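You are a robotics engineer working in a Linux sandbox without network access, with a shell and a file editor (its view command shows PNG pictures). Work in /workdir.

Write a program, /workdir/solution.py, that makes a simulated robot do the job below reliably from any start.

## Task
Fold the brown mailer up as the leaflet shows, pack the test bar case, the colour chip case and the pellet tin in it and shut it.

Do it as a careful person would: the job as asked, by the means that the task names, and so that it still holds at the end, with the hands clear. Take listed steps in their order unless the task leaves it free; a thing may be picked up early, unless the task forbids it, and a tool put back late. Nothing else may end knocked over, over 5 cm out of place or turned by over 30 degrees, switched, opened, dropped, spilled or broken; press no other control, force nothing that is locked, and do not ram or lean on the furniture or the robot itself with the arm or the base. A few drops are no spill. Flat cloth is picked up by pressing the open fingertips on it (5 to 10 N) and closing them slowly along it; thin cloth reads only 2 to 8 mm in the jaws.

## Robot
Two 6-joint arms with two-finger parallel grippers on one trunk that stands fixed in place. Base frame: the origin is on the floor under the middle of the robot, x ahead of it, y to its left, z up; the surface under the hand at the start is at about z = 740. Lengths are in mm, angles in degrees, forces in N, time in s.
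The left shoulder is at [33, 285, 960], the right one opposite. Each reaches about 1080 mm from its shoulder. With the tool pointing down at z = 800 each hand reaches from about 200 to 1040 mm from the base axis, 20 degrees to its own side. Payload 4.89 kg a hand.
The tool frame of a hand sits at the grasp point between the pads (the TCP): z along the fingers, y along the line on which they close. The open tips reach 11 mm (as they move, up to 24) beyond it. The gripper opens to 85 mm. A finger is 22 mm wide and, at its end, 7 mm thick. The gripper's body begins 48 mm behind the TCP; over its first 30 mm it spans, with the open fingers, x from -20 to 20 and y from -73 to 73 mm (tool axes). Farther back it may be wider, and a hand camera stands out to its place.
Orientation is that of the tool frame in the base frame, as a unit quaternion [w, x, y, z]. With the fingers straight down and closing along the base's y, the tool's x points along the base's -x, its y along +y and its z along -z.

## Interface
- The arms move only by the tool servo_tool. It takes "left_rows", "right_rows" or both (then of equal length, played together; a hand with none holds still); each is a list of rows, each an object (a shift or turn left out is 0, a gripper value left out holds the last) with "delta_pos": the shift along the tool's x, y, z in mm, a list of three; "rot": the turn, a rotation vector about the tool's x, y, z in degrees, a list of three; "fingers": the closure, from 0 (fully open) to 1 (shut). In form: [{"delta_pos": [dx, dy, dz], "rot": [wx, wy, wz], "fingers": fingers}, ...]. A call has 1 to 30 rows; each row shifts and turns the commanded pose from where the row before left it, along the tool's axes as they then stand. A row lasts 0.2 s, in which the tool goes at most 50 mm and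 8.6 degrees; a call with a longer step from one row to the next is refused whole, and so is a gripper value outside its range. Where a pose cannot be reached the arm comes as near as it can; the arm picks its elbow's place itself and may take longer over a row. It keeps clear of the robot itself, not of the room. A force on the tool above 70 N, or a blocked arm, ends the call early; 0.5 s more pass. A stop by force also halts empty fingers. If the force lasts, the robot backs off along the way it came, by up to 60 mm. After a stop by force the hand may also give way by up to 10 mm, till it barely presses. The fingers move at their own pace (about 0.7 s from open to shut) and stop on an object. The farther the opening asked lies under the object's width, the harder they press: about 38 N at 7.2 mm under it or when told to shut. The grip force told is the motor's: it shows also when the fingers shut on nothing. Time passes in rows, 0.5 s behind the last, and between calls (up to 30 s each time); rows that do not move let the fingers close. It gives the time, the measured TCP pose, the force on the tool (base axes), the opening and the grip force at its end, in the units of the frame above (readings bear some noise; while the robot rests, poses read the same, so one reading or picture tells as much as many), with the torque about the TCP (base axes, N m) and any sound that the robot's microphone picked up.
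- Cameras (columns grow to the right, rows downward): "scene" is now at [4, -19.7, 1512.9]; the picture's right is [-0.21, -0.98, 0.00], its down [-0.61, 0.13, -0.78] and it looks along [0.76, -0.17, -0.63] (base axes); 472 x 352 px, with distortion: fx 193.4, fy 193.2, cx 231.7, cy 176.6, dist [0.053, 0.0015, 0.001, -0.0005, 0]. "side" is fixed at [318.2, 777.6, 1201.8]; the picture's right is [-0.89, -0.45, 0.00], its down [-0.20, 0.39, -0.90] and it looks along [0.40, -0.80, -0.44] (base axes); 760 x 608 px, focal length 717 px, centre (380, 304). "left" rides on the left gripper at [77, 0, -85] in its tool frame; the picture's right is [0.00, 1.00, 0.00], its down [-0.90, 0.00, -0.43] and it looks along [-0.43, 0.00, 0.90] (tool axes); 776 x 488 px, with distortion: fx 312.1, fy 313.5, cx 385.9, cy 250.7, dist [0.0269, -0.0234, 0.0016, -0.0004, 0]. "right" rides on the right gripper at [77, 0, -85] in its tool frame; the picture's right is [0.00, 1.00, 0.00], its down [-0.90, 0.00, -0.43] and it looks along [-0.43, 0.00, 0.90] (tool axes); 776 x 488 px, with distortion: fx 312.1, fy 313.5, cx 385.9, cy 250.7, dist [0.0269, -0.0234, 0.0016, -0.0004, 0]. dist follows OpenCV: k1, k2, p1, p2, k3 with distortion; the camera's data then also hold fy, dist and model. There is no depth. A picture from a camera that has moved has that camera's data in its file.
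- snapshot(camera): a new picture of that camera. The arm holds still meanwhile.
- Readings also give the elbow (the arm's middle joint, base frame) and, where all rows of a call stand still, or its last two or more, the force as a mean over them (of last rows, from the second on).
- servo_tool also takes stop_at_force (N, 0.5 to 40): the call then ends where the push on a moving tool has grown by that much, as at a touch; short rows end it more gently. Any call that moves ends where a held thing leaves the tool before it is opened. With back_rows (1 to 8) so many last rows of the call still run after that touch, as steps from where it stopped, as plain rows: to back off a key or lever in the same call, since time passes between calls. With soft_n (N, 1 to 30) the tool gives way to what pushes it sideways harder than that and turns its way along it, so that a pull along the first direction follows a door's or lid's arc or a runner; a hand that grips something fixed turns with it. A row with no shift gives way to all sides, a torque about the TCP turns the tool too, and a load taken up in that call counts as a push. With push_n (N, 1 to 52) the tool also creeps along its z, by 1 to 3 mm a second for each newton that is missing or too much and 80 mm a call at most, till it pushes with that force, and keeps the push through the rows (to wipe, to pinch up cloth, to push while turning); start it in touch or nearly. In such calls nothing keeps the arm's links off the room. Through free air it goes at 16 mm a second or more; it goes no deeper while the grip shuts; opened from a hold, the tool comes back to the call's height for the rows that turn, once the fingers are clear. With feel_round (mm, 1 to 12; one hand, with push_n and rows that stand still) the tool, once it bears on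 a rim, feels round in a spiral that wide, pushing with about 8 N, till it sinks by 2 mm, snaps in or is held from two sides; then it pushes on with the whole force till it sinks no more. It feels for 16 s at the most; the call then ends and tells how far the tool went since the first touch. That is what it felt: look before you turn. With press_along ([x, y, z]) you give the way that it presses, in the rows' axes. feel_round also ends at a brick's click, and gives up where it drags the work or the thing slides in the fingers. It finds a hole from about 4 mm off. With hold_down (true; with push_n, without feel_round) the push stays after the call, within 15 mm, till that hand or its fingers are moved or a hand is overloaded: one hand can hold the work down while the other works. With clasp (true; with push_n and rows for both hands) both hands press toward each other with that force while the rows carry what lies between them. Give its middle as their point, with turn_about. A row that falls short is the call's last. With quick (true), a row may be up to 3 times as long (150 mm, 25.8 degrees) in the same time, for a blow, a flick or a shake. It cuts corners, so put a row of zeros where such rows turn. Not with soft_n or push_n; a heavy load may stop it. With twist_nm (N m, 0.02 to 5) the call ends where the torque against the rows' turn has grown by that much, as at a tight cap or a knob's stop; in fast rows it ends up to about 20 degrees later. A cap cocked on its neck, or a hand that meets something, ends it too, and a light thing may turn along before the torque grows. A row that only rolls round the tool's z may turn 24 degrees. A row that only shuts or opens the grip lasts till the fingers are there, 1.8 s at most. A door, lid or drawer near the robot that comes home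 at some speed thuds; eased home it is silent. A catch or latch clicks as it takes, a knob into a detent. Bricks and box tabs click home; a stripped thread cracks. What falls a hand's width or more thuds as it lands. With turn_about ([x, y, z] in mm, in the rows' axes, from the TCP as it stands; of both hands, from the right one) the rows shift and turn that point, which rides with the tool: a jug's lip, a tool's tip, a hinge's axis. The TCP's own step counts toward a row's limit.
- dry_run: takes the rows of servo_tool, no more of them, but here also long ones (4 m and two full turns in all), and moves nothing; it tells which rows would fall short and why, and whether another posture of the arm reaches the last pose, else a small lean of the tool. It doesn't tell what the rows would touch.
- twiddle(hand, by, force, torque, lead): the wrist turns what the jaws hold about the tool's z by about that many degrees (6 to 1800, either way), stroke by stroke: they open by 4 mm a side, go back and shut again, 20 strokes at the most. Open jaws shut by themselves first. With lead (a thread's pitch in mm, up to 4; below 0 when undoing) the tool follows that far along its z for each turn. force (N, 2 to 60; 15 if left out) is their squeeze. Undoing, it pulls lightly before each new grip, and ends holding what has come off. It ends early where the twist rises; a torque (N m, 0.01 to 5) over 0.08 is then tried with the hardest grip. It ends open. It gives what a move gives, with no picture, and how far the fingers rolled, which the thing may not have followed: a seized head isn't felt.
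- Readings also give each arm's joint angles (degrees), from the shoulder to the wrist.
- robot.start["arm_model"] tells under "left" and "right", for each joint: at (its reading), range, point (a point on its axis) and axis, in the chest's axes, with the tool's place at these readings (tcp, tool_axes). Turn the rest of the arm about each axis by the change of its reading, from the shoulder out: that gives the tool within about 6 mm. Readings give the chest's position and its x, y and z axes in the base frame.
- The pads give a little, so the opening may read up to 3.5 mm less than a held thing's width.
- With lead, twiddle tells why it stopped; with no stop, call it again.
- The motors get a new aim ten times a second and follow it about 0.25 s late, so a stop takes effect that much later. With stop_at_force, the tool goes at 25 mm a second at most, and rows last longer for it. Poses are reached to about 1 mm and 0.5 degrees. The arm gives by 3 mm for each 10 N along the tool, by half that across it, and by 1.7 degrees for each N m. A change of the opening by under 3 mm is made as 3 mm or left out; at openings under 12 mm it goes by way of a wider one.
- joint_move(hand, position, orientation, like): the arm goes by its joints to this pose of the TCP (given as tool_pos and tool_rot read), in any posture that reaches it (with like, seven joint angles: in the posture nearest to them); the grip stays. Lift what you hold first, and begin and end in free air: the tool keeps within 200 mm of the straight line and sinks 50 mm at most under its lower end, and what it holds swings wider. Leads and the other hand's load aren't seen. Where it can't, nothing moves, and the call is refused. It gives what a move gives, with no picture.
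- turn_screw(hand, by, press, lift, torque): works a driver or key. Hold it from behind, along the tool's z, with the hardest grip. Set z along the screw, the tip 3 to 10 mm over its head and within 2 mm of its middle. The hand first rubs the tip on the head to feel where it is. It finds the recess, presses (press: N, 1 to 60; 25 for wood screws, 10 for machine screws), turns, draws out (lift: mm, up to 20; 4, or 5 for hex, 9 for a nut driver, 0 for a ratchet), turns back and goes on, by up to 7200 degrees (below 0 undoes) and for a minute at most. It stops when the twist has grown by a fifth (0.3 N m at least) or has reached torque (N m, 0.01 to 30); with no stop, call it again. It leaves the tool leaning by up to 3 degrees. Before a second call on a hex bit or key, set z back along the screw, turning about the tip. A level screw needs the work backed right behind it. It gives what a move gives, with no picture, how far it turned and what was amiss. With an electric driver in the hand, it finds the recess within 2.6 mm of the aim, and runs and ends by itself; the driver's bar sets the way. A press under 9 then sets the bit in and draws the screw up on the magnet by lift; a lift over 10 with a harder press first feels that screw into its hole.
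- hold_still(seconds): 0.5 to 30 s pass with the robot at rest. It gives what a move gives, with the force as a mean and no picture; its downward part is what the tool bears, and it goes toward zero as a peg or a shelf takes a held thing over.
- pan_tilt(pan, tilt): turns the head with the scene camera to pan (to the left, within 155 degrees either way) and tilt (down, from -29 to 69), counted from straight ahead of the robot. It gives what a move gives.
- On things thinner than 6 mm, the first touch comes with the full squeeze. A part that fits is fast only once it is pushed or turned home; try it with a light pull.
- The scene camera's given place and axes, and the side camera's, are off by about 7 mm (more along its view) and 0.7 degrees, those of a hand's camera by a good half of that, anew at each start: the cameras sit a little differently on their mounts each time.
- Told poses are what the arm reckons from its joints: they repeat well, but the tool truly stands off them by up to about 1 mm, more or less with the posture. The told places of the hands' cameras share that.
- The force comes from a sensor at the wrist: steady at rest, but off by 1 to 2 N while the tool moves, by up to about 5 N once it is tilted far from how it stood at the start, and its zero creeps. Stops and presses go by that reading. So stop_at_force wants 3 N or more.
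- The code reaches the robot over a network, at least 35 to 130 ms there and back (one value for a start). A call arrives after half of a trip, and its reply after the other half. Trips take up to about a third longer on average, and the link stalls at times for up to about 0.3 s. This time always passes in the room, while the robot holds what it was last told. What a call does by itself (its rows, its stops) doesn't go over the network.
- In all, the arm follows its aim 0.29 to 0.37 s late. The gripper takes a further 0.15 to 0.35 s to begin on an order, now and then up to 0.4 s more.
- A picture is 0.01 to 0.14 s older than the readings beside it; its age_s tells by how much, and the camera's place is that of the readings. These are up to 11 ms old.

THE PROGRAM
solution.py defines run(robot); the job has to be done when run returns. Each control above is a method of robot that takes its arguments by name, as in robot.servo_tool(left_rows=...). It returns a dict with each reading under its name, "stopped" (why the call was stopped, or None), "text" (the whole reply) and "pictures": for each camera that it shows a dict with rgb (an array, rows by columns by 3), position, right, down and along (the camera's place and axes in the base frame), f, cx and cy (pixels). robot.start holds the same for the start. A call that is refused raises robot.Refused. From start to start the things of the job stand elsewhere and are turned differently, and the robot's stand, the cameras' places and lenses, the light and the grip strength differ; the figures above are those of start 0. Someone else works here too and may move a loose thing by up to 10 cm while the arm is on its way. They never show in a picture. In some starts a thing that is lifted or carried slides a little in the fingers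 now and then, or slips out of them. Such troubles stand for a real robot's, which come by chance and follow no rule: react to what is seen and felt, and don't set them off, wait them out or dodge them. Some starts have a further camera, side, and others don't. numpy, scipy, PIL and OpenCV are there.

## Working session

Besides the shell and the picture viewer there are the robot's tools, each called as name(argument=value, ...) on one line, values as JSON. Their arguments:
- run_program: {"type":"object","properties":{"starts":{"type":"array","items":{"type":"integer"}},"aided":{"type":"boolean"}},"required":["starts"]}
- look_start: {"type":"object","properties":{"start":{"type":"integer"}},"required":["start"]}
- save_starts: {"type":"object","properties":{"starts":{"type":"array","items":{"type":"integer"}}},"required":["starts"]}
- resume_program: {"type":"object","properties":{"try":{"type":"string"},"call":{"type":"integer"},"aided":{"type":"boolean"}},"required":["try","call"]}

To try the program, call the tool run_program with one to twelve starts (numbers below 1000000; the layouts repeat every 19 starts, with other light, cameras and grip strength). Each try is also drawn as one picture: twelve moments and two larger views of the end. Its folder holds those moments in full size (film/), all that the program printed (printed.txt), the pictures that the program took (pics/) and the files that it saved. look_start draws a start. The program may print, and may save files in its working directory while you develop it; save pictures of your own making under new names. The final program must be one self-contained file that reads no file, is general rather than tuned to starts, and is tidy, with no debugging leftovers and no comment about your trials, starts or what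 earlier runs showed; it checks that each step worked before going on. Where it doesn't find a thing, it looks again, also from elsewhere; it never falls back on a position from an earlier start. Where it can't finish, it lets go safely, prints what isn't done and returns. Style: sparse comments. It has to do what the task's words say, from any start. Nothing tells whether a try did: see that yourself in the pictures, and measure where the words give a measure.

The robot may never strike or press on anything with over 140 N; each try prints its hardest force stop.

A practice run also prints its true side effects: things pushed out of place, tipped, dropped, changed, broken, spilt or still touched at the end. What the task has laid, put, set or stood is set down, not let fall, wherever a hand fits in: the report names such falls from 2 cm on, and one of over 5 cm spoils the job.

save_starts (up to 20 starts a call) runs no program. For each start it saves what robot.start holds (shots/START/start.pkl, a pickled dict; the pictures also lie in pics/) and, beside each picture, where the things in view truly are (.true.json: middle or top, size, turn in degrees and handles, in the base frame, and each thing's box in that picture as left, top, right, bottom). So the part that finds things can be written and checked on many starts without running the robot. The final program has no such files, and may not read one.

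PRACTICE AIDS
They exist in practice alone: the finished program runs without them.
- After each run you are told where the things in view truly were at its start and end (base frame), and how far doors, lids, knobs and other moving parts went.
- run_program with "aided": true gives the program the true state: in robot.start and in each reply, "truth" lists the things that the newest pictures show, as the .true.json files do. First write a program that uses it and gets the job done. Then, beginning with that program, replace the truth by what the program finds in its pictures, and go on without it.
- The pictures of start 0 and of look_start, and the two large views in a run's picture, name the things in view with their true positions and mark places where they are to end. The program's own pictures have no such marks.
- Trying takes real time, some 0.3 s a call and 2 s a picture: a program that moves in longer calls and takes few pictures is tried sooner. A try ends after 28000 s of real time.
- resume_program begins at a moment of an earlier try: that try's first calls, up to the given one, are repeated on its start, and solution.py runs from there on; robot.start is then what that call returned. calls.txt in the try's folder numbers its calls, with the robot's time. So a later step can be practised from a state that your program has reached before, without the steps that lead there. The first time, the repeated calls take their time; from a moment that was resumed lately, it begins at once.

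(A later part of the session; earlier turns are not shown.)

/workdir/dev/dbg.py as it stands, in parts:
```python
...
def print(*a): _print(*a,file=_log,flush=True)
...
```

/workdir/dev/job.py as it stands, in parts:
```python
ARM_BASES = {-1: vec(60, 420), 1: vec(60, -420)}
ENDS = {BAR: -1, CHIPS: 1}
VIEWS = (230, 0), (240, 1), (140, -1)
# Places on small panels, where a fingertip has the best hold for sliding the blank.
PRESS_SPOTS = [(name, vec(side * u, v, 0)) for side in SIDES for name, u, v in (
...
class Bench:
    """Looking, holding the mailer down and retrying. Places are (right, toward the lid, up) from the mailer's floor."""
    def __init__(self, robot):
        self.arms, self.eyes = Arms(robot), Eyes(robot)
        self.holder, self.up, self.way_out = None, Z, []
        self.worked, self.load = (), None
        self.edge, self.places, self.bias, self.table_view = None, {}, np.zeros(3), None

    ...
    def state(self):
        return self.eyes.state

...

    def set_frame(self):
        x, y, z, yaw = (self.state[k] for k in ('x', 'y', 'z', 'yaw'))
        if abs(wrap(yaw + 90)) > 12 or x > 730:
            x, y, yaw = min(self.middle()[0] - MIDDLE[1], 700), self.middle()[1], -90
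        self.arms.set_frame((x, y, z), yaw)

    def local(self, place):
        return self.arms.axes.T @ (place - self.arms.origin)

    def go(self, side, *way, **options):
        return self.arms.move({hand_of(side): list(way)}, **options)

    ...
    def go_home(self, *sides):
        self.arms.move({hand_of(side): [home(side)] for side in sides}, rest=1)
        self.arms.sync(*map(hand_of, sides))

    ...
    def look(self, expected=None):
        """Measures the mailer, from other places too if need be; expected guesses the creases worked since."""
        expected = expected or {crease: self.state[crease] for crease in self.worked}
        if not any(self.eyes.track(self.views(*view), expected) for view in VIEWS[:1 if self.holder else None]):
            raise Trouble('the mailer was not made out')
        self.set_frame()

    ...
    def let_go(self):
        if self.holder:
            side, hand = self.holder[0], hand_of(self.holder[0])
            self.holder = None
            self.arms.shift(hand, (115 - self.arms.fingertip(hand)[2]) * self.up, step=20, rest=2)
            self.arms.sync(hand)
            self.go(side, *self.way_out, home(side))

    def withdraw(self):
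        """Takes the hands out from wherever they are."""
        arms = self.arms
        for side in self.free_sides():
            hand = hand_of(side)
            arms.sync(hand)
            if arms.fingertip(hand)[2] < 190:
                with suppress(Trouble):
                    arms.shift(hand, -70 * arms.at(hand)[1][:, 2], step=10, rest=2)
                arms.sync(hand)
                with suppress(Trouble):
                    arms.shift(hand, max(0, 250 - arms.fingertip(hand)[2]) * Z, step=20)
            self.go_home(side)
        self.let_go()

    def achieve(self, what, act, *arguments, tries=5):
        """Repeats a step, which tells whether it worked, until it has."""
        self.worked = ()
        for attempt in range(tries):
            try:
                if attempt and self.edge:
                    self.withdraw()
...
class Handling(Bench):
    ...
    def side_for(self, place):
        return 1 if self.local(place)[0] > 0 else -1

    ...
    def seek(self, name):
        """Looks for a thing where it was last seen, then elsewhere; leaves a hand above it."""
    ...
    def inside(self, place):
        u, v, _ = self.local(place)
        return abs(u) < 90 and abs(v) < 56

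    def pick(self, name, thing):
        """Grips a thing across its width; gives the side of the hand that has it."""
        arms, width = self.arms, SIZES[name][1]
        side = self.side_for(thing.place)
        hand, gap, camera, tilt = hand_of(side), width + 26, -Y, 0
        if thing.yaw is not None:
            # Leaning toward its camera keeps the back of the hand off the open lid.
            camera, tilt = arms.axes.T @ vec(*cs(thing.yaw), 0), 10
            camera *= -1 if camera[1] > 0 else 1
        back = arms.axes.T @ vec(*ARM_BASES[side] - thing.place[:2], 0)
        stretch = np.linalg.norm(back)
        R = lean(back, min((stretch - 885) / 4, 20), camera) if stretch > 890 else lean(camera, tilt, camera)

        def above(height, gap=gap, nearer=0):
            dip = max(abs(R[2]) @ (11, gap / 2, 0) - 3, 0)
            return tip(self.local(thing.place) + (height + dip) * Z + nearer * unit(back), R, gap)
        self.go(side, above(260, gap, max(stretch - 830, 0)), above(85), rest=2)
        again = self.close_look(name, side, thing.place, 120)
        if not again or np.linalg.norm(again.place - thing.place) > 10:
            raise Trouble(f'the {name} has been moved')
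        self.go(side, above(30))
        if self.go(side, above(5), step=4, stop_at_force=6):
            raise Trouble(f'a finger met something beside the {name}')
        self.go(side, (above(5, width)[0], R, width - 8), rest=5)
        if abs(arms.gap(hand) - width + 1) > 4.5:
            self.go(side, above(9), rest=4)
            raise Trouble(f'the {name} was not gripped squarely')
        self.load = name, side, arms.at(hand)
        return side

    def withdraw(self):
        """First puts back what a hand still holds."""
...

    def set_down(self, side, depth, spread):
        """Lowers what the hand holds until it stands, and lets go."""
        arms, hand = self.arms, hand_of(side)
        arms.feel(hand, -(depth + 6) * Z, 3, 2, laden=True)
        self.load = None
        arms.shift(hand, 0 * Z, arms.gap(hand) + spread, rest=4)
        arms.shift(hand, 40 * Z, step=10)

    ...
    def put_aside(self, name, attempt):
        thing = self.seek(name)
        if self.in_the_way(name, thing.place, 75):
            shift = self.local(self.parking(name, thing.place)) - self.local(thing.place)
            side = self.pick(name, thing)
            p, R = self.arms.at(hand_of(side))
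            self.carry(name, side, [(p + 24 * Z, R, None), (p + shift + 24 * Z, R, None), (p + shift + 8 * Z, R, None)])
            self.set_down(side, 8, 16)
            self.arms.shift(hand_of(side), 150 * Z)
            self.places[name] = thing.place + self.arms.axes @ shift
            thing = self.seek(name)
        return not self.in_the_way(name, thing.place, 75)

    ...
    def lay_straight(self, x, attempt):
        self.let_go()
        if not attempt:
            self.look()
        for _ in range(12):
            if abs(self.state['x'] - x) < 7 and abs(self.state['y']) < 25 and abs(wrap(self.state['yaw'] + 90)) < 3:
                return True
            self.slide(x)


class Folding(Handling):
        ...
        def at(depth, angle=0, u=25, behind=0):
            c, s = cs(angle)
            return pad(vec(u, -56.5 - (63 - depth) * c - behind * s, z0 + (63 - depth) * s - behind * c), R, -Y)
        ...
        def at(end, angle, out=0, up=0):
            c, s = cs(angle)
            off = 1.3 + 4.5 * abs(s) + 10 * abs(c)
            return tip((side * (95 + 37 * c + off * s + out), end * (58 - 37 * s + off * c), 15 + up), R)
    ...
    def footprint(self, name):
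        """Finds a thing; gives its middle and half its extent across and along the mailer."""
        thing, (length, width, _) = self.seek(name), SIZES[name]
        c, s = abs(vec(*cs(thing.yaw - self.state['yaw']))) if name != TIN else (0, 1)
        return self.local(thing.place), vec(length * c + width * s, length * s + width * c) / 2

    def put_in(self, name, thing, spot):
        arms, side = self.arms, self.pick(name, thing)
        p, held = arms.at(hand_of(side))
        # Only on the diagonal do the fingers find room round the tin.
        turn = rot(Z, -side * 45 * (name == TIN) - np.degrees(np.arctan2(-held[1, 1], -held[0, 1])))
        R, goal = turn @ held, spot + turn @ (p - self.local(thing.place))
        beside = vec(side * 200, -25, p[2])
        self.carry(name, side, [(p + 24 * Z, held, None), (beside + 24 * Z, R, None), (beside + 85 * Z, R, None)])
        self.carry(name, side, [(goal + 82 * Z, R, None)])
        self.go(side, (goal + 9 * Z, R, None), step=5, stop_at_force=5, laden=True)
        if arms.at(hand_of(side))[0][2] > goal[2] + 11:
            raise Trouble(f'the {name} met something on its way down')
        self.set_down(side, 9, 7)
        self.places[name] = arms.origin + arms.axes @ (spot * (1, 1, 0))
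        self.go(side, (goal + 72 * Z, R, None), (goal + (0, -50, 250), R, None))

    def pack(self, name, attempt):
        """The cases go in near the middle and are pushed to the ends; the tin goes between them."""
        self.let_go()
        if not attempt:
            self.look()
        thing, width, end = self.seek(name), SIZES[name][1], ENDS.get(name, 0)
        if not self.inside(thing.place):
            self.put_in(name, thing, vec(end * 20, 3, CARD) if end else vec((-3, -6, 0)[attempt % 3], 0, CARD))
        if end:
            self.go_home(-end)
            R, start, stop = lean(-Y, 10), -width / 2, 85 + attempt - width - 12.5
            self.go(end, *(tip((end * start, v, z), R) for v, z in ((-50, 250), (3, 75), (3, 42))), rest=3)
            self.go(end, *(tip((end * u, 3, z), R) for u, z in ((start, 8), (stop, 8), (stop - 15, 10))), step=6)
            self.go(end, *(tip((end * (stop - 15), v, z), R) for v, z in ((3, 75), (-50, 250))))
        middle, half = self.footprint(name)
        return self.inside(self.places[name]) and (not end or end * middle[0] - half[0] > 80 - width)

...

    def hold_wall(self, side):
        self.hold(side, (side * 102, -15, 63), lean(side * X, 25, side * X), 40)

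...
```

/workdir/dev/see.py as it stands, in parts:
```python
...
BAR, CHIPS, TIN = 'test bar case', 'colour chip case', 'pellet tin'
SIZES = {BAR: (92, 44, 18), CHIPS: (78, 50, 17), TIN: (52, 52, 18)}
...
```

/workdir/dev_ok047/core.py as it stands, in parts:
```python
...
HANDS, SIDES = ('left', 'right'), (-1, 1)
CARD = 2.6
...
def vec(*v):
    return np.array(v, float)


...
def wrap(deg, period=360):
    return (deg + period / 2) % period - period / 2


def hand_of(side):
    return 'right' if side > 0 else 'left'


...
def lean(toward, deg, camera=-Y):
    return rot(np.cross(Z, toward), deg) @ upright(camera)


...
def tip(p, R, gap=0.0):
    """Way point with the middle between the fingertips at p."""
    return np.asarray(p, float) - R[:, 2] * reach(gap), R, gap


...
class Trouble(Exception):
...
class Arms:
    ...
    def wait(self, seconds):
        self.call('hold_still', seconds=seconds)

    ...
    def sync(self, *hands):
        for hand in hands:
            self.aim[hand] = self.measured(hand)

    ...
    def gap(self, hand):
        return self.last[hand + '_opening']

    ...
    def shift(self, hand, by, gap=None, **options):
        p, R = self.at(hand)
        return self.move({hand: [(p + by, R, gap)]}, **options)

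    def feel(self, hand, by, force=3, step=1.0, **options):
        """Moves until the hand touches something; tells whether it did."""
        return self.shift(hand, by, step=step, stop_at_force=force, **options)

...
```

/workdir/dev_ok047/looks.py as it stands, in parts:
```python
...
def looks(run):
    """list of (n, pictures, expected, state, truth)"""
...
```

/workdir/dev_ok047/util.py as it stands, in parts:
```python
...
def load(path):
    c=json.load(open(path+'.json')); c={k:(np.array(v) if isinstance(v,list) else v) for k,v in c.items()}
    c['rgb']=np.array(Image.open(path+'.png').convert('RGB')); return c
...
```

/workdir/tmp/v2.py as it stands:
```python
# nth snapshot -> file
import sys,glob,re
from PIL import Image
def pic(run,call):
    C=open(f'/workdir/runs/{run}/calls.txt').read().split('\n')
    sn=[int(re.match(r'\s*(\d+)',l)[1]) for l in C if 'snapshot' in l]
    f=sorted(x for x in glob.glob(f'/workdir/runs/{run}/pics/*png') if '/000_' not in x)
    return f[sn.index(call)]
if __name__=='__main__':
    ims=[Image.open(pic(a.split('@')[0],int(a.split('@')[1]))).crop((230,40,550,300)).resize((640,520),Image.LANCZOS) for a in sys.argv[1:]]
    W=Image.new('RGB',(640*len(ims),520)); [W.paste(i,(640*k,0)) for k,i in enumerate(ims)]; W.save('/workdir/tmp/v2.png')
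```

```bash
cd /workdir; grep -n -B8 -A3 "on its way down" runs/044_start20/log.txt | cut -c1-200 | head -40; python3 - <<'E'
import pickle,numpy as np
for r in ('048_start69',):
  for n,c,e,st,tr,w in pickle.load(open(f'runs/{r}/looks.pkl','rb')):
    if 270<n<340: print(n,{k:round(st[k]) for k in ('back','lid','tuck','left wing','right wing','front')},{k:round(tr[k]['now'],1) for k in tr if 'now' in tr[k]})
E
grep -h -A4 "^  see.*colo" runs/048*/log.txt | grep -c touch; python3 - <<'E'
import glob,re
for f in sorted(glob.glob('/workdir/runs/04[68]*/log.txt')):
    L=open(f).read().split('STEP ')
    for s in L:
        if s.startswith('pack the colour'):
            ls=s.split('\n'); k=[i for i,l in enumerate(ls) if 'touch' in l]
            if k: print(f[14:26],ls[k[0]-1][3:90],'|',ls[k[0]][3:90])
E
```

```text
372-   c 364 servo t=845 r:[382.   79.   98.4] F=[-0.   0.1  0.8] o=78.3 
373-  see 365 pell (array([382.9,  79.1]), True) (array([ 0.4, -1.1]), False, 749.0, 0)
374-   c 366 servo t=846 r:[382.   79.5  43.9] F=[-0.8  0.1  1.5] o=78.3 
375-   c 367 servo t=849 r:[381.9  79.2  18.8] F=[-0.1 -0.9  0.8] o=78.3 
376-   c 368 servo t=851 r:[382.1  79.1  25.4] F=[0.8 0.1 0.2] o=51.7 
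377-   c 369 servo t=855 r:[200.1 -25.4 110.2] F=[-0.2 -0.3 -0.1] o=51.7 
378-   c 370 servo t=858 r:[ -2.5  -0.7 110.4] F=[ 0.4 -0.4  0. ] o=51.7 
379-   c 371 servo t=862 r:[-2.5 -0.2 40.9] F=[-0.8 -0.1  1.5] o=51.7 touch
380:pack the pellet tin: the pellet tin met something on its way down
381-   c 372 hold_ t=863 l:[-270.1  -49.9  232.7] F=[ 0.3  0.4 -0.1] o=40.3 r:[-2.5 -0.2 40.9] F=[-0.6  0.1  1.3] o=51.7 
382-   c 373 servo t=869 r:[381.6  78.8  37.1] F=[0.2 0.3 0.7] o=51.7 
383-   c 374 servo t=871 r:[381.2  78.8  25.6] F=[-0.1 -0.1  1.6] o=51.7 touch
--
395-   c 387 servo t=894 r:[381.5  47.8  99.7] F=[0.4 0.2 0.8] o=78.3 
396-  see 388 pell (array([381.3,  48. ]), True) (array([ 1.4, -1.1]), False, 749.0, 0)
397-   c 389 servo t=895 r:[381.3  48.3  44.8] F=[0.1 0.1 0.4] o=78.3 
398-   c 390 servo t=897 r:[381.3  48.2  19.4] F=[0.6 0.5 0.7] o=78.3 
399-   c 391 servo t=899 r:[381.1  47.9  26.3] F=[-0.  -0.1  0.7] o=51.3 
400-   c 392 servo t=903 r:[200.6 -25.3 110.7] F=[-0.  -0.1  0. ] o=51.3 
401-   c 393 servo t=906 r:[ -2.7   0.2 109.3] F=[ 1.  -0.5  0.1] o=51.3 
402-   c 394 servo t=910 r:[-2.8  0.4 40.9] F=[-0.1 -0.2  2. ] o=51.3 touch
403:pack the pellet tin: the pellet tin met something on its way down
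404-   c 395 hold_ t=911 l:[-269.4  -50.   233.3] F=[-0.3  0.2  0.1] o=39.9 r:[-2.8  0.4 40.9] F=[ 0.2 -0.1  1.2] o=51.3 
405-   c 396 servo t=917 r:[381.4  48.2  34.5] F=[ 0.3 -0.   0.6] o=51.3 
406-   c 397 servo t=919 r:[381.3  48.1  25.8] F=[ 0.1 -0.   2.1] o=51.3 touch
--
418-   c 410 servo t=941 r:[382.4  45.2  98.8] F=[0.  0.3 0.8] o=78.3 
419-  see 411 pell (array([382.2,  44.4]), True) (array([ 1.4, -0.9]), False, 749.0, 0)
420-   c 412 servo t=943 r:[382.   45.   43.5] F=[0.5 0.3 0.7] o=78.3 
421-   c 413 servo t=945 r:[382.1  45.1  18.4] F=[ 0.3 -0.6  1.1] o=78.3 
422-   c 414 servo t=947 r:[381.9  45.   25.2] F=[ 0.2 -0.2  0.3] o=51.3 
423-   c 415 servo t=951 r:[200.3 -25.3 109.7] F=[ 0.4  0.3 -0.2] o=51.3 
424-   c 416 servo t=954 r:[ -2.8  -0.4 110.2] F=[ 0.5 -0.4  0.3] o=51.3 
425-   c 417 servo t=958 r:[-3.  -0.2 41. ] F=[-0.4 -0.4  1.4] o=51.3 touch
426:pack the pellet tin: the pellet tin met something on its way down
427-   c 418 hold_ t=959 l:[-269.5  -50.2  233. ] F=[0.7 0.4 0.3] o=40.3 r:[-3.  -0.2 41.1] F=[-0.6  0.4  1.1] o=51.3 
428-   c 419 servo t=965 r:[382.2  43.5  35.8] F=[0.6 0.4 0.6] o=51.3 
429-   c 420 servo t=967 r:[382.5  43.7  25.6] F=[-0.1  0.1  1.1] o=51.3 touch
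--
441-   c 433 servo t=989 r:[382.7  41.4  98.6] F=[ 0.1 -0.2  1.4] o=78.3 
279 {'back': 87, 'lid': 2, 'tuck': 0, 'left wing': 0, 'right wing': 0, 'front': 85} {'left outer wall': 89.6, 'left inner wall': 86.5, 'right back ear': 89.5, 'right wall top': 92.5, 'right inner wall': 86.9, 'right outer wall': 89.6, 'left front ear': 89.5, 'right front ear': 89.5, 'front wall': 89.3, 'back wall': 89.3, 'lid': 0.0}
284 {'back': 87, 'lid': 2, 'tuck': 0, 'left wing': 0, 'right wing': 0, 'front': 86} {'left wall top': 92.9, 'left outer wall': 89.6, 'left inner wall': 86.5, 'right back ear': 89.5, 'right wall top': 92.5, 'left back ear': 89.5, 'right outer wall': 89.6, 'right lid wing': 0.0, 'left lid wing': 0.0, 'lid': 0.0, 'tuck flap': 0.4}
308 {'back': 87, 'lid': 2, 'tuck': 0, 'left wing': 0, 'right wing': 0, 'front': 85} {'left wall top': 92.9, 'left outer wall': 89.6, 'right back ear': 89.5, 'right wall top': 92.5, 'right inner wall': 86.9, 'left back ear': 89.5, 'right outer wall': 89.6, 'right lid wing': 0.0, 'left lid wing': 0.0, 'lid': 0.0, 'tuck flap': 0.4}
332 {'back': 87, 'lid': 2, 'tuck': 0, 'left wing': 0, 'right wing': 0, 'front': 85} {'left wall top': 92.9, 'left outer wall': 89.6, 'left inner wall': 86.5, 'right wall top': 92.4, 'left back ear': 89.5, 'left front ear': 89.5, 'right lid wing': 0.0, 'left lid wing': -1.3, 'front wall': 89.4, 'lid': -1.1, 'tuck flap': 0.4}
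23
046_start38/ c 287 servo t=724 l:[19.5 -0.8 36.2] F=[ 0.4  0.2 -1.2] o=49.9  | c 288 servo t=726 l:[19.8 -0.3 26.5] F=[0.6 0.9 0.1] o=49.9 touch
046_start39/ c 340 servo t=823 l:[19.3 -1.3 37. ] F=[-0.7 -0.  -0.6] o=50.5  | c 341 servo t=825 l:[19.1 -1.3 28.7] F=[-0.7  0.1  0.8] o=50.5 touch
046_start40/ c 352 servo t=858 l:[20.4  0.3 37.1] F=[-1.  -0.2 -0.5] o=50.1  | c 353 servo t=861 l:[20.7  0.2 28.8] F=[-0.9 -0.5  0. ] o=50.1 touch
046_start41/ c 269 servo t=688 l:[21.1 -1.1 38.2] F=[-0.8  0.4  0.3] o=50.0  | c 270 servo t=690 l:[21.1 -1.  26.9] F=[-0.6  0.8  1.2] o=50.0 touch
046_start42/ c 323 servo t=786 l:[19.5 -0.9 37.4] F=[ 0.1  1.1 -0.1] o=50.0  | c 324 servo t=788 l:[19.6 -0.5 29. ] F=[0.5 1.3 0.9] o=50.0 touch
046_start43/ c 320 servo t=760 l:[19.6 -1.2 37.5] F=[ 0.7 -0.4  0.4] o=50.0  | c 321 servo t=762 l:[19.5 -0.8 27.7] F=[ 0.6 -0.2  0.7] o=50.0 touch
046_start48/ c 290 servo t=709 l:[19.9 -0.1 37.1] F=[-0.6 -0.  -0.6] o=50.0  | c 291 servo t=711 l:[19.7 -0.1 28.4] F=[-0.5  0.2  0. ] o=50.0 touch
046_start49/ c 309 servo t=741 l:[20.8  0.2 37.7] F=[-0.1  0.7 -1.9] o=50.0  | c 310 servo t=743 l:[20.7  0.5 27.8] F=[-0.9  0.8 -0.9] o=50.0 touch
046_start50/ c 319 servo t=750 l:[20.6 -0.6 37.5] F=[0.4 0.5 0.6] o=50.0  | c 320 servo t=752 l:[20.4 -0.1 28.3] F=[ 0.5 -0.3  1.7] o=50.0 touch
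046_start52/ c 332 servo t=776 l:[19.7 -2.4 37.5] F=[ 1.6  0.6 -0.5] o=50.1  | c 333 servo t=779 l:[19.7 -1.9 27.4] F=[1.2 0.8 0.8] o=50.1 touch
046_start56/ c 371 servo t=871 l:[18.8 -0.3 36.8] F=[0.5 0.2 0. ] o=49.9  | c 372 servo t=873 l:[19.2  0.  27.3] F=[0.6 0.6 1.1] o=49.9 touch
046_start57/ ! STOP 310 stopped in row 9 (left hand): the held thing left the tool; the commanded po | c 310 servo t=761 l:[-276.5  -41.4   50.2] F=[-0.6 -0.9  0.7] o=42.0 touch
048_start59/ c 331 servo t=778 l:[20.3  0.8 37.2] F=[-0.  -1.5 -0.8] o=50.0  | c 332 servo t=780 l:[20.5  1.  27.8] F=[ 0.1 -1.   1.1] o=50.0 touch
048_start60/ c 300 servo t=756 l:[19.8 -0.6 37.1] F=[ 0.1 -0.4  0.1] o=50.0  | c 301 servo t=758 l:[20.  -0.2 29.8] F=[0. 0. 0.] o=50.0 touch
048_start61/ c 306 servo t=750 l:[19.  -0.9 36.7] F=[-0.6  1.2 -0.6] o=50.0  | c 307 servo t=752 l:[19.4 -0.6 29.6] F=[-0.1  0.1  0.2] o=50.0 touch
048_start62/ c 317 servo t=738 l:[19.6 -0.4 36.7] F=[0.4 0.4 0.9] o=49.9  | c 318 servo t=740 l:[19.6 -0.1 29.6] F=[0.1 0.7 1.7] o=49.9 touch
048_start63/ ! STOP 321 stopped in row 16 (left hand): the held thing left the tool; the commanded p | c 321 servo t=782 l:[-264.    36.6   49.2] F=[-0.7  0.7  0.4] o=41.7 touch
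048_start64/ c 326 servo t=812 l:[20.7  0.1 37.2] F=[0.8 0.  1.4] o=49.9  | c 327 servo t=815 l:[20.5  0.7 27.1] F=[0.6 0.1 1.7] o=49.9 touch
048_start65/ c 354 servo t=872 l:[20.3 -1.3 37.7] F=[-0.3 -0.3  0.1] o=50.0  | c 355 servo t=874 l:[19.9 -1.3 27.6] F=[0.5 0.  1.3] o=50.0 touch
048_start66/ c 299 servo t=729 l:[19.6 -1.  38. ] F=[-0.7 -0.7 -0.8] o=50.2  | c 300 servo t=731 l:[19.6 -0.7 29.4] F=[-0.9 -0.3  0.1] o=50.2 touch
048_start68/ c 306 servo t=747 l:[20.5 -0.1 37.3] F=[ 0.3 -0.   0.3] o=50.0  | c 307 servo t=749 l:[20.5  0.7 27.7] F=[0.7 0.2 0.5] o=50.0 touch
048_start69/ c 318 servo t=761 l:[ 19.9  -0.7 109.2] F=[0.2 0.7 0.1] o=50.0  | c 319 servo t=765 l:[19.8 -0.1 42.8] F=[0.2 1.2 0.8] o=50.0 touch
048_start70/ c 336 servo t=829 l:[19.8 -0.9 36.7] F=[ 0.8 -0.6 -0.4] o=50.0  | c 337 servo t=832 l:[19.8 -0.6 28.1] F=[ 0.6 -1.   1.2] o=50.0 touch
048_start74/ ! STOP 302 stopped in row 9 (left hand): the held thing left the tool; the commanded po | c 302 servo t=737 l:[-397.8   74.7   49.5] F=[-0.5  0.1  0. ] o=42.4 touch
```

```bash
cd /workdir; python3 tmp/v2.py 048_start69@305 048_start69@307 048_start69@308
```

```text
(no output)
```

View /workdir/tmp/v2.png

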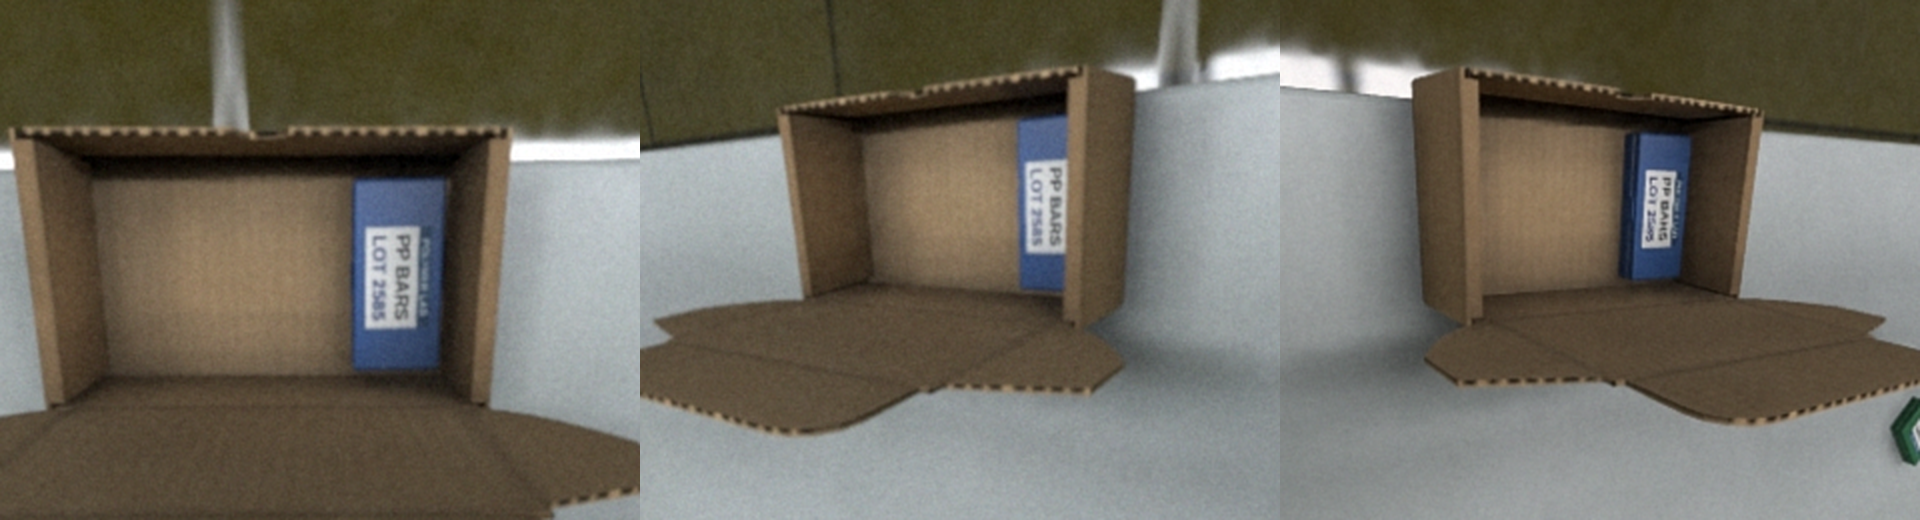

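```bash
cd /workdir; for f in runs/04[2-8]*/log.txt; do grep -B3 -A3 "^\(pack\|make room\).*\(left the tool\|slipped\)" $f | grep -v "STOP\|hold_" | cut -c1-130 | sed "s#^#${f:5:11} #"; done | head -120
```

```text
046_start57    c 309 servo t=759 l:[-394.2  -64.9   25.6] F=[-0.2 -1.   0.8] o=50.0 
046_start57    c 310 servo t=761 l:[-276.5  -41.4   50.2] F=[-0.6 -0.9  0.7] o=42.0 touch
046_start57 pack the colour chip case: stopped in row 9 (left hand): the held thing left the tool; the commanded pose is now the measured one
046_start57    c 312 servo t=765 l:[-282.   -52.   118.9] F=[ 0.1 -1.2  0.1] o=42.0 
046_start57    c 313 servo t=767 l:[-282.3  -52.5  272.1] F=[-0.2 -1.4  0.4] o=42.0 
048_start63    c 320 servo t=778 l:[-444.5  211.2   24.2] F=[-0.3  0.4  0.5] o=50.1 
048_start63    c 321 servo t=782 l:[-264.    36.6   49.2] F=[-0.7  0.7  0.4] o=41.7 touch
048_start63 pack the colour chip case: stopped in row 16 (left hand): the held thing left the tool; the commanded pose is now the measured one
048_start63    c 323 servo t=786 l:[-265.9   23.7  118.2] F=[-0.7  0.4  0.5] o=41.7 
048_start63    c 324 servo t=788 l:[-265.4   23.2  272.5] F=[-0.7  0.8  0.1] o=41.7 
048_start69    c 339 servo t=804 l:[-364.1  192.6   25.2] F=[ 0.9  0.3 -0.4] o=50.0 
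048_start69    c 340 servo t=808 l:[-210.6  -10.6   50.1] F=[0.2 0.9 0.8] o=42.2 touch
048_start69 pack the colour chip case: stopped in row 16 (left hand): the held thing left the tool; the commanded pose is now the measured one
048_start69    c 342 servo t=812 l:[-209.4  -23.   119.2] F=[0.1 0.7 0. ] o=42.2 
048_start69    c 343 servo t=814 l:[-209.7  -23.2  271.9] F=[ 0.4  0.5 -0.1] o=42.2 
048_start74    c 301 servo t=735 l:[-505.2  128.7   25.3] F=[ 0.2  0.2 -0.1] o=50.0 
048_start74    c 302 servo t=737 l:[-397.8   74.7   49.5] F=[-0.5  0.1  0. ] o=42.4 touch
048_start74 pack the colour chip case: stopped in row 9 (left hand): the held thing left the tool; the commanded pose is now the measured one
048_start74    c 304 servo t=741 l:[-392.4   63.9  118.5] F=[-0.1  0.3  0.1] o=42.4 
048_start74    c 305 servo t=743 l:[-391.8   63.7  272.2] F=[ 0.4  0.1 -0.6] o=42.4 
048_start74 --
048_start74    c 320 servo t=766 l:[-437.1   96.1   24.4] F=[-0.2  0.1 -0.2] o=50.0 
048_start74    c 321 servo t=767 l:[-394.2   74.    49. ] F=[0.3 0.4 0.4] o=42.4 touch
048_start74 pack the colour chip case: stopped in row 5 (left hand): the held thing left the tool; the commanded pose is now the measured one
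048_start74    c 323 servo t=771 l:[-388.1   63.2  117.8] F=[ 0.   0.8 -0.2] o=42.4 
048_start74    c 324 servo t=773 l:[-388.    63.   272.7] F=[ 0.2  0.1 -0.1] o=42.4 
```

```bash
cd /workdir; python3 - <<'E'
s=open('dev/job.py').read()
def R(a,b):
    global s
    assert s.count(a)==1,(s.count(a),a); s=s.replace(a,b)
R("""        self.worked, self.load = (), None
""","""        self.worked, self.load, self.straight = (), None, False
""")
R("""    def set_frame(self):
        x, y, z, yaw = (self.state[k] for k in ('x', 'y', 'z', 'yaw'))
        if abs(wrap(yaw + 90)) > 12 or x > 730:
""","""    def set_frame(self):
        \"\"\"While the blank still lies askew or far off, the frame stands square to the robot instead.\"\"\"
        x, y, z, yaw = (self.state[k] for k in ('x', 'y', 'z', 'yaw'))
        if not self.straight and (abs(wrap(yaw + 90)) > 12 or x > 730):
""")
R("""abs(wrap(self.state['yaw'] + 90)) < 3:
                return True
""","""abs(wrap(self.state['yaw'] + 90)) < 3:
                self.straight = True
                self.set_frame()
                return True
""")
R('''        """Grips a thing across its width; gives the side of the hand that has it."""''','''        """Grips a thing across its width and lifts it a little; gives the hand's side and its pose at the grip."""''')
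R("""        self.load = name, side, arms.at(hand)
        return side
""","""        self.load, (p, R) = (name, side, []), arms.at(hand)
        self.carry((p + LOW * Z, R))
        return side, p, R
""")
a=s.index('    def withdraw(self):\n        """First puts'); b=s.index('    def set_down(')
s=s[:a]+'''    def withdraw(self):
        """First puts back what a hand still holds, by the way that it came."""
        if self.load:
            name, side, trail = self.load
            self.arms.wait(0.5)
            if abs(self.arms.gap(hand_of(side)) - SIZES[name][1]) < 6:
                self.arms.sync(hand_of(side))
                self.carry(*trail[::-1])
                self.set_down(side, LOW, 10)
            self.load = None
        super().withdraw()

    def carry(self, *way):
        name, side, trail = self.load
        for p, R in way:
            self.go(side, (p, R, None), step=20, laden=True)
            trail.append((p, R))
            if self.arms.gap(hand_of(side)) < SIZES[name][1] - 6:
                raise Trouble(f'the {name} slipped out')

'''+s[b:]
R("""            side = self.pick(name, thing)
            p, R = self.arms.at(hand_of(side))
            self.carry(name, side, [(p + 24 * Z, R, None), (p + shift + 24 * Z, R, None), (p + shift + 8 * Z, R, None)])
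            self.set_down(side, 8, 16)
""","""            side, p, R = self.pick(name, thing)
            self.carry((p + shift + LOW * Z, R))
            self.set_down(side, LOW, 16)
""")
R("""        arms, side = self.arms, self.pick(name, thing)
        p, held = arms.at(hand_of(side))
""","""        arms, (side, p, held) = self.arms, self.pick(name, thing)
""")
R("""        self.carry(name, side, [(p + 24 * Z, held, None), (beside + 24 * Z, R, None), (beside + 85 * Z, R, None)])
        self.carry(name, side, [(goal + 82 * Z, R, None)])
""","""        self.carry((beside + LOW * Z, R), (beside + 85 * Z, R), (goal + 82 * Z, R))
""")
R("""ENDS = {BAR: -1, CHIPS: 1}
""","""ENDS = {BAR: -1, CHIPS: 1}
LOW = 24
""")
a=s.index('    def pack(self'); b=s.index('    def hold_wall(')
s=s[:a]+'''    def drag(self, name, side, goal):
        """Draws a thing that lies in the mailer to a goal, with a fingertip on its top."""
        start, R, top = self.local(self.places[name]), lean((-side, -1, 0), 15), vec(-side * 2, 0, 48)
        self.go(side, *(tip(start + top + d, R) for d in ((0, -50, 190), 45 * Z, 0 * Z)), step=25)
        if not self.arms.feel(hand_of(side), -36 * Z, 5, 2):
            raise Trouble(f'the {name} was not felt')
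        self.arms.shift(hand_of(side), goal - start - Z, step=2, rest=2)
        self.go(side, *(tip(goal + top + d, R) for d in (0 * Z, 45 * Z, (0, -50, 190))), step=15)

    def pack(self, name, attempt):
        """The cases go in near the middle and are pushed to the ends; the tin goes between them."""
        self.let_go()
        if not attempt:
            self.look()
        thing, width, end = self.seek(name), SIZES[name][1], ENDS.get(name, 0)
        spot = vec(end * 20, 3, 0) if end else vec((-3, -6, 0)[attempt % 3], 0, 0)

        def astray():
            u = self.local(self.places[name])[0]
            return end * u < 10 if end else abs(u + 3) > 13
        if not self.inside(thing.place):
            self.put_in(name, thing, spot + CARD * Z)
        elif astray():
            self.drag(name, self.side_for(thing.place), spot)
            self.seek(name)
        if end and not astray():
            self.go_home(-end)
            R, start, stop = lean(-Y, 10), -width / 2, 85 + attempt - width - 12.5
            self.go(end, *(tip((end * start, v, z), R) for v, z in ((-50, 250), (3, 75), (3, 42))), rest=3)
            self.go(end, *(tip((end * u, 3, z), R) for u, z in ((start, 8), (stop, 8), (stop - 15, 10))), step=6)
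            self.go(end, *(tip((end * (stop - 15), v, z), R) for v, z in ((3, 75), (-50, 250))))
        middle, half = self.footprint(name)
        return self.inside(self.places[name]) and (end * middle[0] - half[0] > 80 - width if end else not astray())

    def draw_in(self, name, attempt):
        """Draws a case toward the tin, from under where the wings and the tuck come down."""
        end = ENDS[name]
        self.seek(name)
        self.go_home(*SIDES)
        self.hold_wall(-end)
        self.drag(name, end, vec(end * (75 - SIZES[name][1] / 2), 3, 0))
        middle, half = self.footprint(name)
        return (abs(middle[:2] - (0, 3)) + half < (81, 55)).all()

'''+s[b:]
open('dev/job.py','w').write(s)
E
grep -n "self.straight\|self.load" dev/job.py; cat dev/w_sync.py; grep -h "spots edge" runs/04[4-8]*/log.txt | awk '{print $3}' | sort -n | uniq | tr '\n' ' '
cat > dev/w_straight.py <<'E'
_i2=Bench.__init__
def _init2(s,r): _i2(s,r); s.straight=True
Bench.__init__=_init2
E
./B from=048_start69:'pack the colour' with=w_straight
```

```text
46:        self.worked, self.load, self.straight = (), None, False
59:        if not self.straight and (abs(wrap(yaw + 90)) > 12 or x > 730):
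259:        self.load, (p, R) = (name, side, []), arms.at(hand)
265:        if self.load:
266:            name, side, trail = self.load
272:            self.load = None
276:        name, side, trail = self.load
287:        self.load = None
375:                self.straight = True
_i2=Bench.__init__
def init2(s,robot):
    _i2(s,robot); s.holder=None; s.arms.sync(*HANDS)
Bench.__init__=init2
368 369 370 375 414 416 417 419 421 461 466 467 468 469 512 514 515 516 517 518 522 561 564 576 pack the colour chip case call 305
```

resume_program(try="048_start69", call=305, aided=true)

```text
start 69: the program ran to its end; ended at 1128 s after 157 calls; force stops 0; side effects: none; picture: runs/049_start69/film.png
truly, at the start (base frame, mm): brown mailer middle [705.0, -36.0, 741.0], turned -104.0 degrees; test bar case middle [814.0, 381.0, 749.0], turned 67.0 degrees; brown mailer inside top [709.0, -37.0, 743.0], turned -104.0 degrees; colour chip case middle [954.0, 141.0, 748.0], turned -139.0 degrees; pellet tin middle [790.0, -315.0, 749.0], turned 8.0 degrees; brown mailer right inner wall middle [658.0, -230.0, 741.0], turned to 0.0 degrees (shut 90.0, open 0.0); brown mailer right wall top middle [666.0, -196.0, 741.0], turned to 0.0 degrees (shut 90.0, open 0.0); brown mailer right outer wall middle [674.0, -163.0, 741.0], turned to -0.0 degrees (shut 90.0, open 0.0); brown mailer right back ear middle [761.0, -173.0, 741.0], turned to 0.0 degrees (shut 90.0, open 0.0); brown mailer left inner wall middle [752.0, 157.0, 741.0], turned to 0.0 degrees (shut 90.0, open 0.0); brown mailer left front ear middle [649.0, 101.0, 741.0], turned to -0.0 degrees (shut 90.0, open 0.0); brown mailer left wall top middle [744.0, 124.0, 741.0], turned to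 0.0 degrees (shut 90.0, open 0.0); brown mailer right front ear middle [592.0, -132.0, 741.0], turned to -0.0 degrees (shut 90.0, open 0.0); brown mailer left outer wall middle [736.0, 90.0, 741.0], turned to -0.0 degrees (shut 90.0, open 0.0); brown mailer right lid wing middle [849.0, -185.0, 741.0], turned to 0.0 degrees (shut 90.0, open 0.0); brown mailer back wall middle [791.0, -57.0, 741.0], turned to -0.0 degrees (shut 90.0, open 0.0)
truly, at the end (base frame, mm): brown mailer middle [637.0, -2.0, 741.0], turned -90.0 degrees; test bar case middle [641.0, 50.0, 752.0], turned 1.0 degrees; brown mailer inside top [641.0, -2.0, 743.0], turned -90.0 degrees; colour chip case middle [640.0, -51.0, 751.0], turned 179.0 degrees; pellet tin middle [637.0, 2.0, 752.0], turned -34.0 degrees; brown mailer right wall top middle [637.0, -97.0, 804.0], turned to 91.4 degrees (shut 90.0, open 0.0); brown mailer left wall top middle [637.0, 93.0, 804.0], turned to 92.3 degrees (shut 90.0, open 0.0); brown mailer right lid wing middle [638.0, -90.0, 779.0], turned to 89.0 degrees (shut 90.0, open 0.0); brown mailer right back ear middle [668.0, -98.0, 771.0], turned to 89.5 degrees (shut 90.0, open 0.0); brown mailer left lid wing middle [638.0, 85.0, 779.0], turned to 89.0 degrees (shut 90.0, open 0.0); brown mailer right outer wall middle [637.0, -101.0, 773.0], turned to 89.6 degrees (shut 90.0, open 0.0); brown mailer left back ear middle [668.0, 93.0, 771.0], turned to 89.5 degrees (shut 90.0, open 0.0); brown mailer left outer wall middle [638.0, 96.0, 773.0], turned to 89.6 degrees (shut 90.0, open 0.0); brown mailer right inner wall middle [637.0, -94.0, 773.0], turned to 88.0 degrees (shut 90.0, open 0.0); brown mailer left inner wall middle [637.0, 89.0, 773.0],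 turned to 87.0 degrees (shut 90.0, open 0.0); brown mailer right front ear middle [605.0, -97.0, 772.0], turned to 89.5 degrees (shut 90.0, open 0.0)
truly, parts that move: brown mailer right inner wall turns from 90 (shut) to 0 (open) degrees: 0 at the start, 0 to 109.4 on the way, 88 at the end; brown mailer right wall top turns from 90 (shut) to 0 (open) degrees: 0 at the start, -0.2 to 94 on the way, 91.4 at the end; brown mailer right outer wall turns from 90 (shut) to 0 (open) degrees: -0 at the start, -0 to 90.4 on the way, 89.6 at the end; brown mailer right back ear turns from 90 (shut) to 0 (open) degrees: 0 at the start, -47.6 to 149 on the way, 89.5 at the end; brown mailer left inner wall turns from 90 (shut) to 0 (open) degrees: 0 at the start, 0 to 108 on the way, 87 at the end; brown mailer left front ear turns from 90 (shut) to 0 (open) degrees: -0 at the start, -63.1 to 150.3 on the way, 89.5 at the end; brown mailer left wall top turns from 90 (shut) to 0 (open) degrees: 0 at the start, -1.4 to 98.1 on the way, 92.3 at the end; brown mailer right front ear turns from 90 (shut) to 0 (open) degrees: -0 at the start, -63.1 to 150.8 on the way, 89.5 at the end
```

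```bash
cd /workdir; cut -c1-150 runs/049_start69/log.txt | head -90
```

```text
STEP pack the colour chip case call 305 t=735
   c 306 servo t=737 l:[-176.6   51.7  288.6] F=[-2.7 -1.2  2.9] o=85.1 r:[176.9  51.9 287.5] F=[-0.6  0.9 -1. ] o=85.1 
  look #308 q=0.72 at=[632.6  -1.4 -90.9] err=[1.6 0.6 0.1] LBE=84/90
   c 309 servo t=740 r:[270.1 -50.2 232.4] F=[-0.6 -0.1  1.4] o=40.0 
   c 310 servo t=743 l:[-501.2  185.6  280.3] F=[0.1 0.1 0.5] o=85.1 
  see 311 colo (array([-503.8,  255.2]), np.True_) (array([1.9, 0.2]), 0.5, 748.0, 0)
   c 312 servo t=746 l:[-501.2  254.1   99.1] F=[1.1 0.5 0.2] o=76.2 
  see 313 colo (array([-504.5,  254.8]), np.True_) (array([1.5, 0.9]), -0.4, 748.0, 0)
   c 314 servo t=747 l:[-501.4  254.1   44.3] F=[0.5 0.6 0.7] o=76.2 
   c 315 servo t=750 l:[-501.4  254.2   19.9] F=[0.6 1.  0.6] o=76.2 
   c 316 servo t=752 l:[-500.3  253.2   26.7] F=[0.3 0.6 2.2] o=50.0 
   c 317 servo t=753 l:[-500.3  252.7   49.3] F=[ 0.6  0.5 -0.9] o=50.0 
   c 318 servo t=758 l:[-200.7  -25.4   49.9] F=[ 0.2  1.2 -0.5] o=50.0 
   c 319 servo t=759 l:[-200.4  -25.8  111.3] F=[ 0.2 -0.2 -0.4] o=50.0 
   c 320 servo t=762 l:[ 19.3  -2.7 109.7] F=[-0.1  0.4 -0.2] o=50.0 
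   c 321 servo t=766 l:[19.  -1.8 39.7] F=[0.4 1.1 1.3] o=50.0 touch
pack the colour chip case: the colour chip case met something on its way down
   c 322 hold_ t=768 l:[19.  -1.8 39.7] F=[-0.1  0.9  0.5] o=50.0 r:[270.  -50.  232.4] F=[-0.2 -0.2  1.3] o=40.0 
   c 323 servo t=769 l:[ 20.1  -0.9 110.8] F=[ 0.3  0.4 -0.7] o=50.0 
   c 324 servo t=772 l:[-199.6  -24.8  111.7] F=[0.6 0.4 0.5] o=50.0 
   c 325 servo t=774 l:[-199.4  -24.9   51.4] F=[0.4 0.2 0.5] o=50.0 
   c 326 servo t=778 l:[-501.2  252.3   51. ] F=[ 1.1  0.1 -0.1] o=50.0 
   c 327 servo t=781 l:[-501.1  252.4   37.5] F=[0.6 0.5 1.5] o=50.0 touch
   c 328 servo t=783 l:[-501.   252.4   37.5] F=[0.3 0.6 0.9] o=60.7 
   c 329 servo t=785 l:[-500.9  252.    77. ] F=[ 0.7  0.4 -0.3] o=60.7 
   c 330 servo t=787 l:[-492.4  244.1  145.9] F=[ 0.5  0.4 -0.7] o=60.7 
   c 331 servo t=789 l:[-492.8  244.   269.1] F=[ 1.2  0.6 -1.2] o=60.7 
   c 332 servo t=792 l:[-269.3  -49.7  233.3] F=[-0.6  0.5  0.4] o=40.7 
   c 333 servo t=793 r:[270.  -50.  232.4] F=[ 0.1 -0.4  1.3] o=40.0 
   c 334 servo t=795 l:[-177.4   51.2  289.1] F=[-3.  -1.6  2.4] o=85.1 r:[176.9  51.  289.6] F=[-0.5  0.7 -1.1] o=85.1 
  look #336 q=0.70 at=[632.2  -0.9 -90.8] err=[1.2 1.1 0.2] LBE=84/90
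   c 337 servo t=798 r:[269.8 -50.1 232.2] F=[0.1 0.3 1.3] o=39.6 
   c 338 servo t=801 l:[-500.9  186.1  280.8] F=[ 1.  -0.4  0.5] o=85.1 
  see 339 colo (array([-501.7,  258.3]), np.True_) (array([2.1, 0.4]), 0.0, 748.0, 0)
   c 340 servo t=804 l:[-500.3  256.    99. ] F=[ 0.3  0.7 -0.1] o=75.8 
  see 341 colo (array([-502.5,  257.5]), np.True_) (array([1.3, 1.1]), -0.3, 748.0, 0)
   c 342 servo t=805 l:[-500.5  256.1   44.4] F=[1.3 0.  0.5] o=75.8 
   c 343 servo t=808 l:[-500.5  256.3   18.8] F=[0.5 0.6 0.6] o=75.8 
   c 344 servo t=810 l:[-499.7  255.4   25.9] F=[ 0.4  0.3 -0.6] o=50.0 
   c 345 servo t=811 l:[-499.6  255.3   49.7] F=[ 0.6  0.6 -0.5] o=50.0 
   c 346 servo t=816 l:[-200.   -25.5   48.5] F=[-0.   1.1  0.8] o=50.0 
   c 347 servo t=818 l:[-200.  -25.  110.] F=[ 0.1  0.3 -0.4] o=50.0 
   c 348 servo t=821 l:[ 19.9   0.1 108.3] F=[ 0.1 -0.2  0.2] o=50.0 
   c 349 servo t=824 l:[19.9  0.5 35.3] F=[0.1 0.5 0.9] o=50.0 
   c 350 servo t=826 l:[19.9  1.1 29.1] F=[0.6 0.4 1.6] o=50.0 touch
   c 351 servo t=828 l:[19.9  1.1 29.1] F=[0.1 0.1 0.6] o=57.4 
   c 352 servo t=830 l:[19.6  0.8 68.8] F=[ 0.3  0.5 -0.2] o=57.4 
   c 353 servo t=832 l:[ 20.3 -52.1 278.5] F=[0.4 0.7 0. ] o=57.4 
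   c 354 servo t=834 l:[-270.1  -52.1  233.4] F=[-0.1  0.5  0.8] o=40.3 
   c 355 servo t=838 r:[-25.5  -1.1  65.7] F=[ 0.1 -0.8  1.8] o=0.0 
   c 356 servo t=842 r:[ 8.7 -1.4 34.2] F=[ 0.3 -0.8  1.6] o=0.0 
   c 357 servo t=845 r:[  8.6 -55.1 274. ] F=[ 0.  -0.5  0.7] o=0.0 
   c 358 servo t=846 r:[ 20.   46.2 249. ] F=[-0.3  0.3  1. ] o=85.1 
  see 359 colo (array([59.6,  3.1]), np.True_) (array([1.5, 0.4]), 2.0, 751.0, 0)
STEP pack the pellet tin call 359 t=846
   c 360 servo t=849 l:[-177.1   52.2  288.7] F=[-2.4 -1.4  2.2] o=85.1 r:[176.3  51.7 287.9] F=[-0.3  0.8 -1.4] o=85.1 
  look #362 q=0.68 at=[632.5  -0.9 -90.7] err=[1.5 1.1 0.3] LBE=84/90
   c 363 servo t=852 l:[-270.4  -49.9  232.3] F=[0.6 0.4 0.9] o=40.3 
   c 364 servo t=855 r:[358.3 177.1 258.6] F=[-0.5 -0.8  2.1] o=85.1 
  see 365 pell (array([358.2, 166.7]), np.True_) (array([0., 0.]), False, 749.0, 0)
   c 366 servo t=858 r:[358.1 167.4  98.9] F=[ 0.5 -0.2  1.2] o=78.4 
  see 367 pell (array([358.4, 167.3]), np.True_) (array([ 0.6, -0.3]), False, 749.0, 0)
   c 368 servo t=860 r:[358.1 167.7  44.9] F=[-0.4 -0.9  2.2] o=78.4 
   c 369 servo t=862 r:[358.3 167.8  19. ] F=[-0.2 -0.   2.2] o=78.4 
   c 370 servo t=864 r:[358.2 167.8  25.8] F=[ 0.4 -0.9  1.3] o=51.1 
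   c 371 servo t=865 r:[358.3 167.5  49.6] F=[ 0.2 -0.6  1.3] o=51.1 
   c 372 servo t=868 r:[201.  -24.5  48.8] F=[ 0.4 -0.3  0.8] o=51.1 
   c 373 servo t=870 r:[200.7 -24.4 110.3] F=[-0.4  0.3  0.9] o=51.1 
   c 374 servo t=873 r:[ -2.3   0.1 110.4] F=[ 0.6 -0.3  1. ] o=50.7 
   c 375 servo t=877 r:[-2.6  0.3 36.5] F=[ 0.  -0.6  1.3] o=50.7 
   c 376 servo t=878 r:[-2.7  0.4 35.4] F=[ 0.2 -0.5  2.6] o=50.7 touch
   c 377 servo t=880 r:[-2.7  0.4 35.4] F=[ 0.5 -0.1  2.1] o=58.1 
   c 378 servo t=881 r:[-2.8  0.2 75.7] F=[ 0.  -0.1  0.9] o=58.1 
   c 379 servo t=883 r:[ -2.8 -51.  277.8] F=[-0.1 -0.3  1.8] o=58.1 
   c 380 servo t=886 r:[270.2 -50.3 233.4] F=[ 0.2 -0.3  1.6] o=40.0 
   c 381 servo t=888 l:[ -2.3  43.4 248.8] F=[-0.3 -0.2  0.3] o=85.1 
  see 382 pell (array([-3.9, -0. ]), np.True_) (array([ 0.5, -0. ]), False, 752.0, 0)
STEP draw the test bar case in call 382 t=888
   c 383 servo t=891 l:[-63.3  45.9 249.3] F=[0.8 0.2 0.2] o=85.1 
  see 384 test (array([-62.1,   2.6]), np.True_) (array([0.8, 0.1]), 0.0, 752.0, 0)
   c 385 servo t=893 l:[-270.3  -49.6  232.6] F=[0.6 0.  0.2] o=40.3 r:[269.9 -50.3 232.5] F=[ 0.4 -0.3  1.5] o=40.0 
   c 386 servo t=898 r:[111.2 -15.5 108.1] F=[-0.1  0.2  0.2] o=0.0 
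   c 387 servo t=901 r:[111.8 -15.4  86.2] F=[-0.4  0.9  1.1] o=0.0 touch
   c 388 servo t=904 r:[111.  -15.2  85.1] F=[ 0.1 -9.3 39.5] o=0.0 
   c 389 servo t=907 l:[-176.    51.7  288.6] F=[-3.2 -1.6  2.9] o=85.1 
  look #390 q=0.82 at=[632.1  -2.4 -91. ] err=[ 0.1 -0.4  0. ] front=84/89
   c 391 servo t=911 l:[-58.1  -2.1  71.1] F=[1.3 1.2 0. ] o=0.0 
   c 392 servo t=914 l:[-57.3  -1.6  46.4] F=[1.2 0.1 1.5] o=0.0 touch
   c 393 servo t=917 l:[-46.4  -1.5  46.5] F=[0.5 0.1 0.8] o=0.0 
   c 394 servo t=921 l:[-46.3 -52.8 262.1] F=[ 1.4  0.7 -0.1] o=0.0 
```

```bash
cd /workdir; cat >> dev/w_straight.py <<'E'
E
cat > dev/w_sync2.py <<'E'
_i2=Bench.__init__
def init2(s,robot):
    _i2(s,robot); s.holder=None; s.straight=True; s.arms.sync(*HANDS)
Bench.__init__=init2
E
./B from=048_start69:'pack the colour' with=w_sync2
```

```text
pack the colour chip case call 305
```

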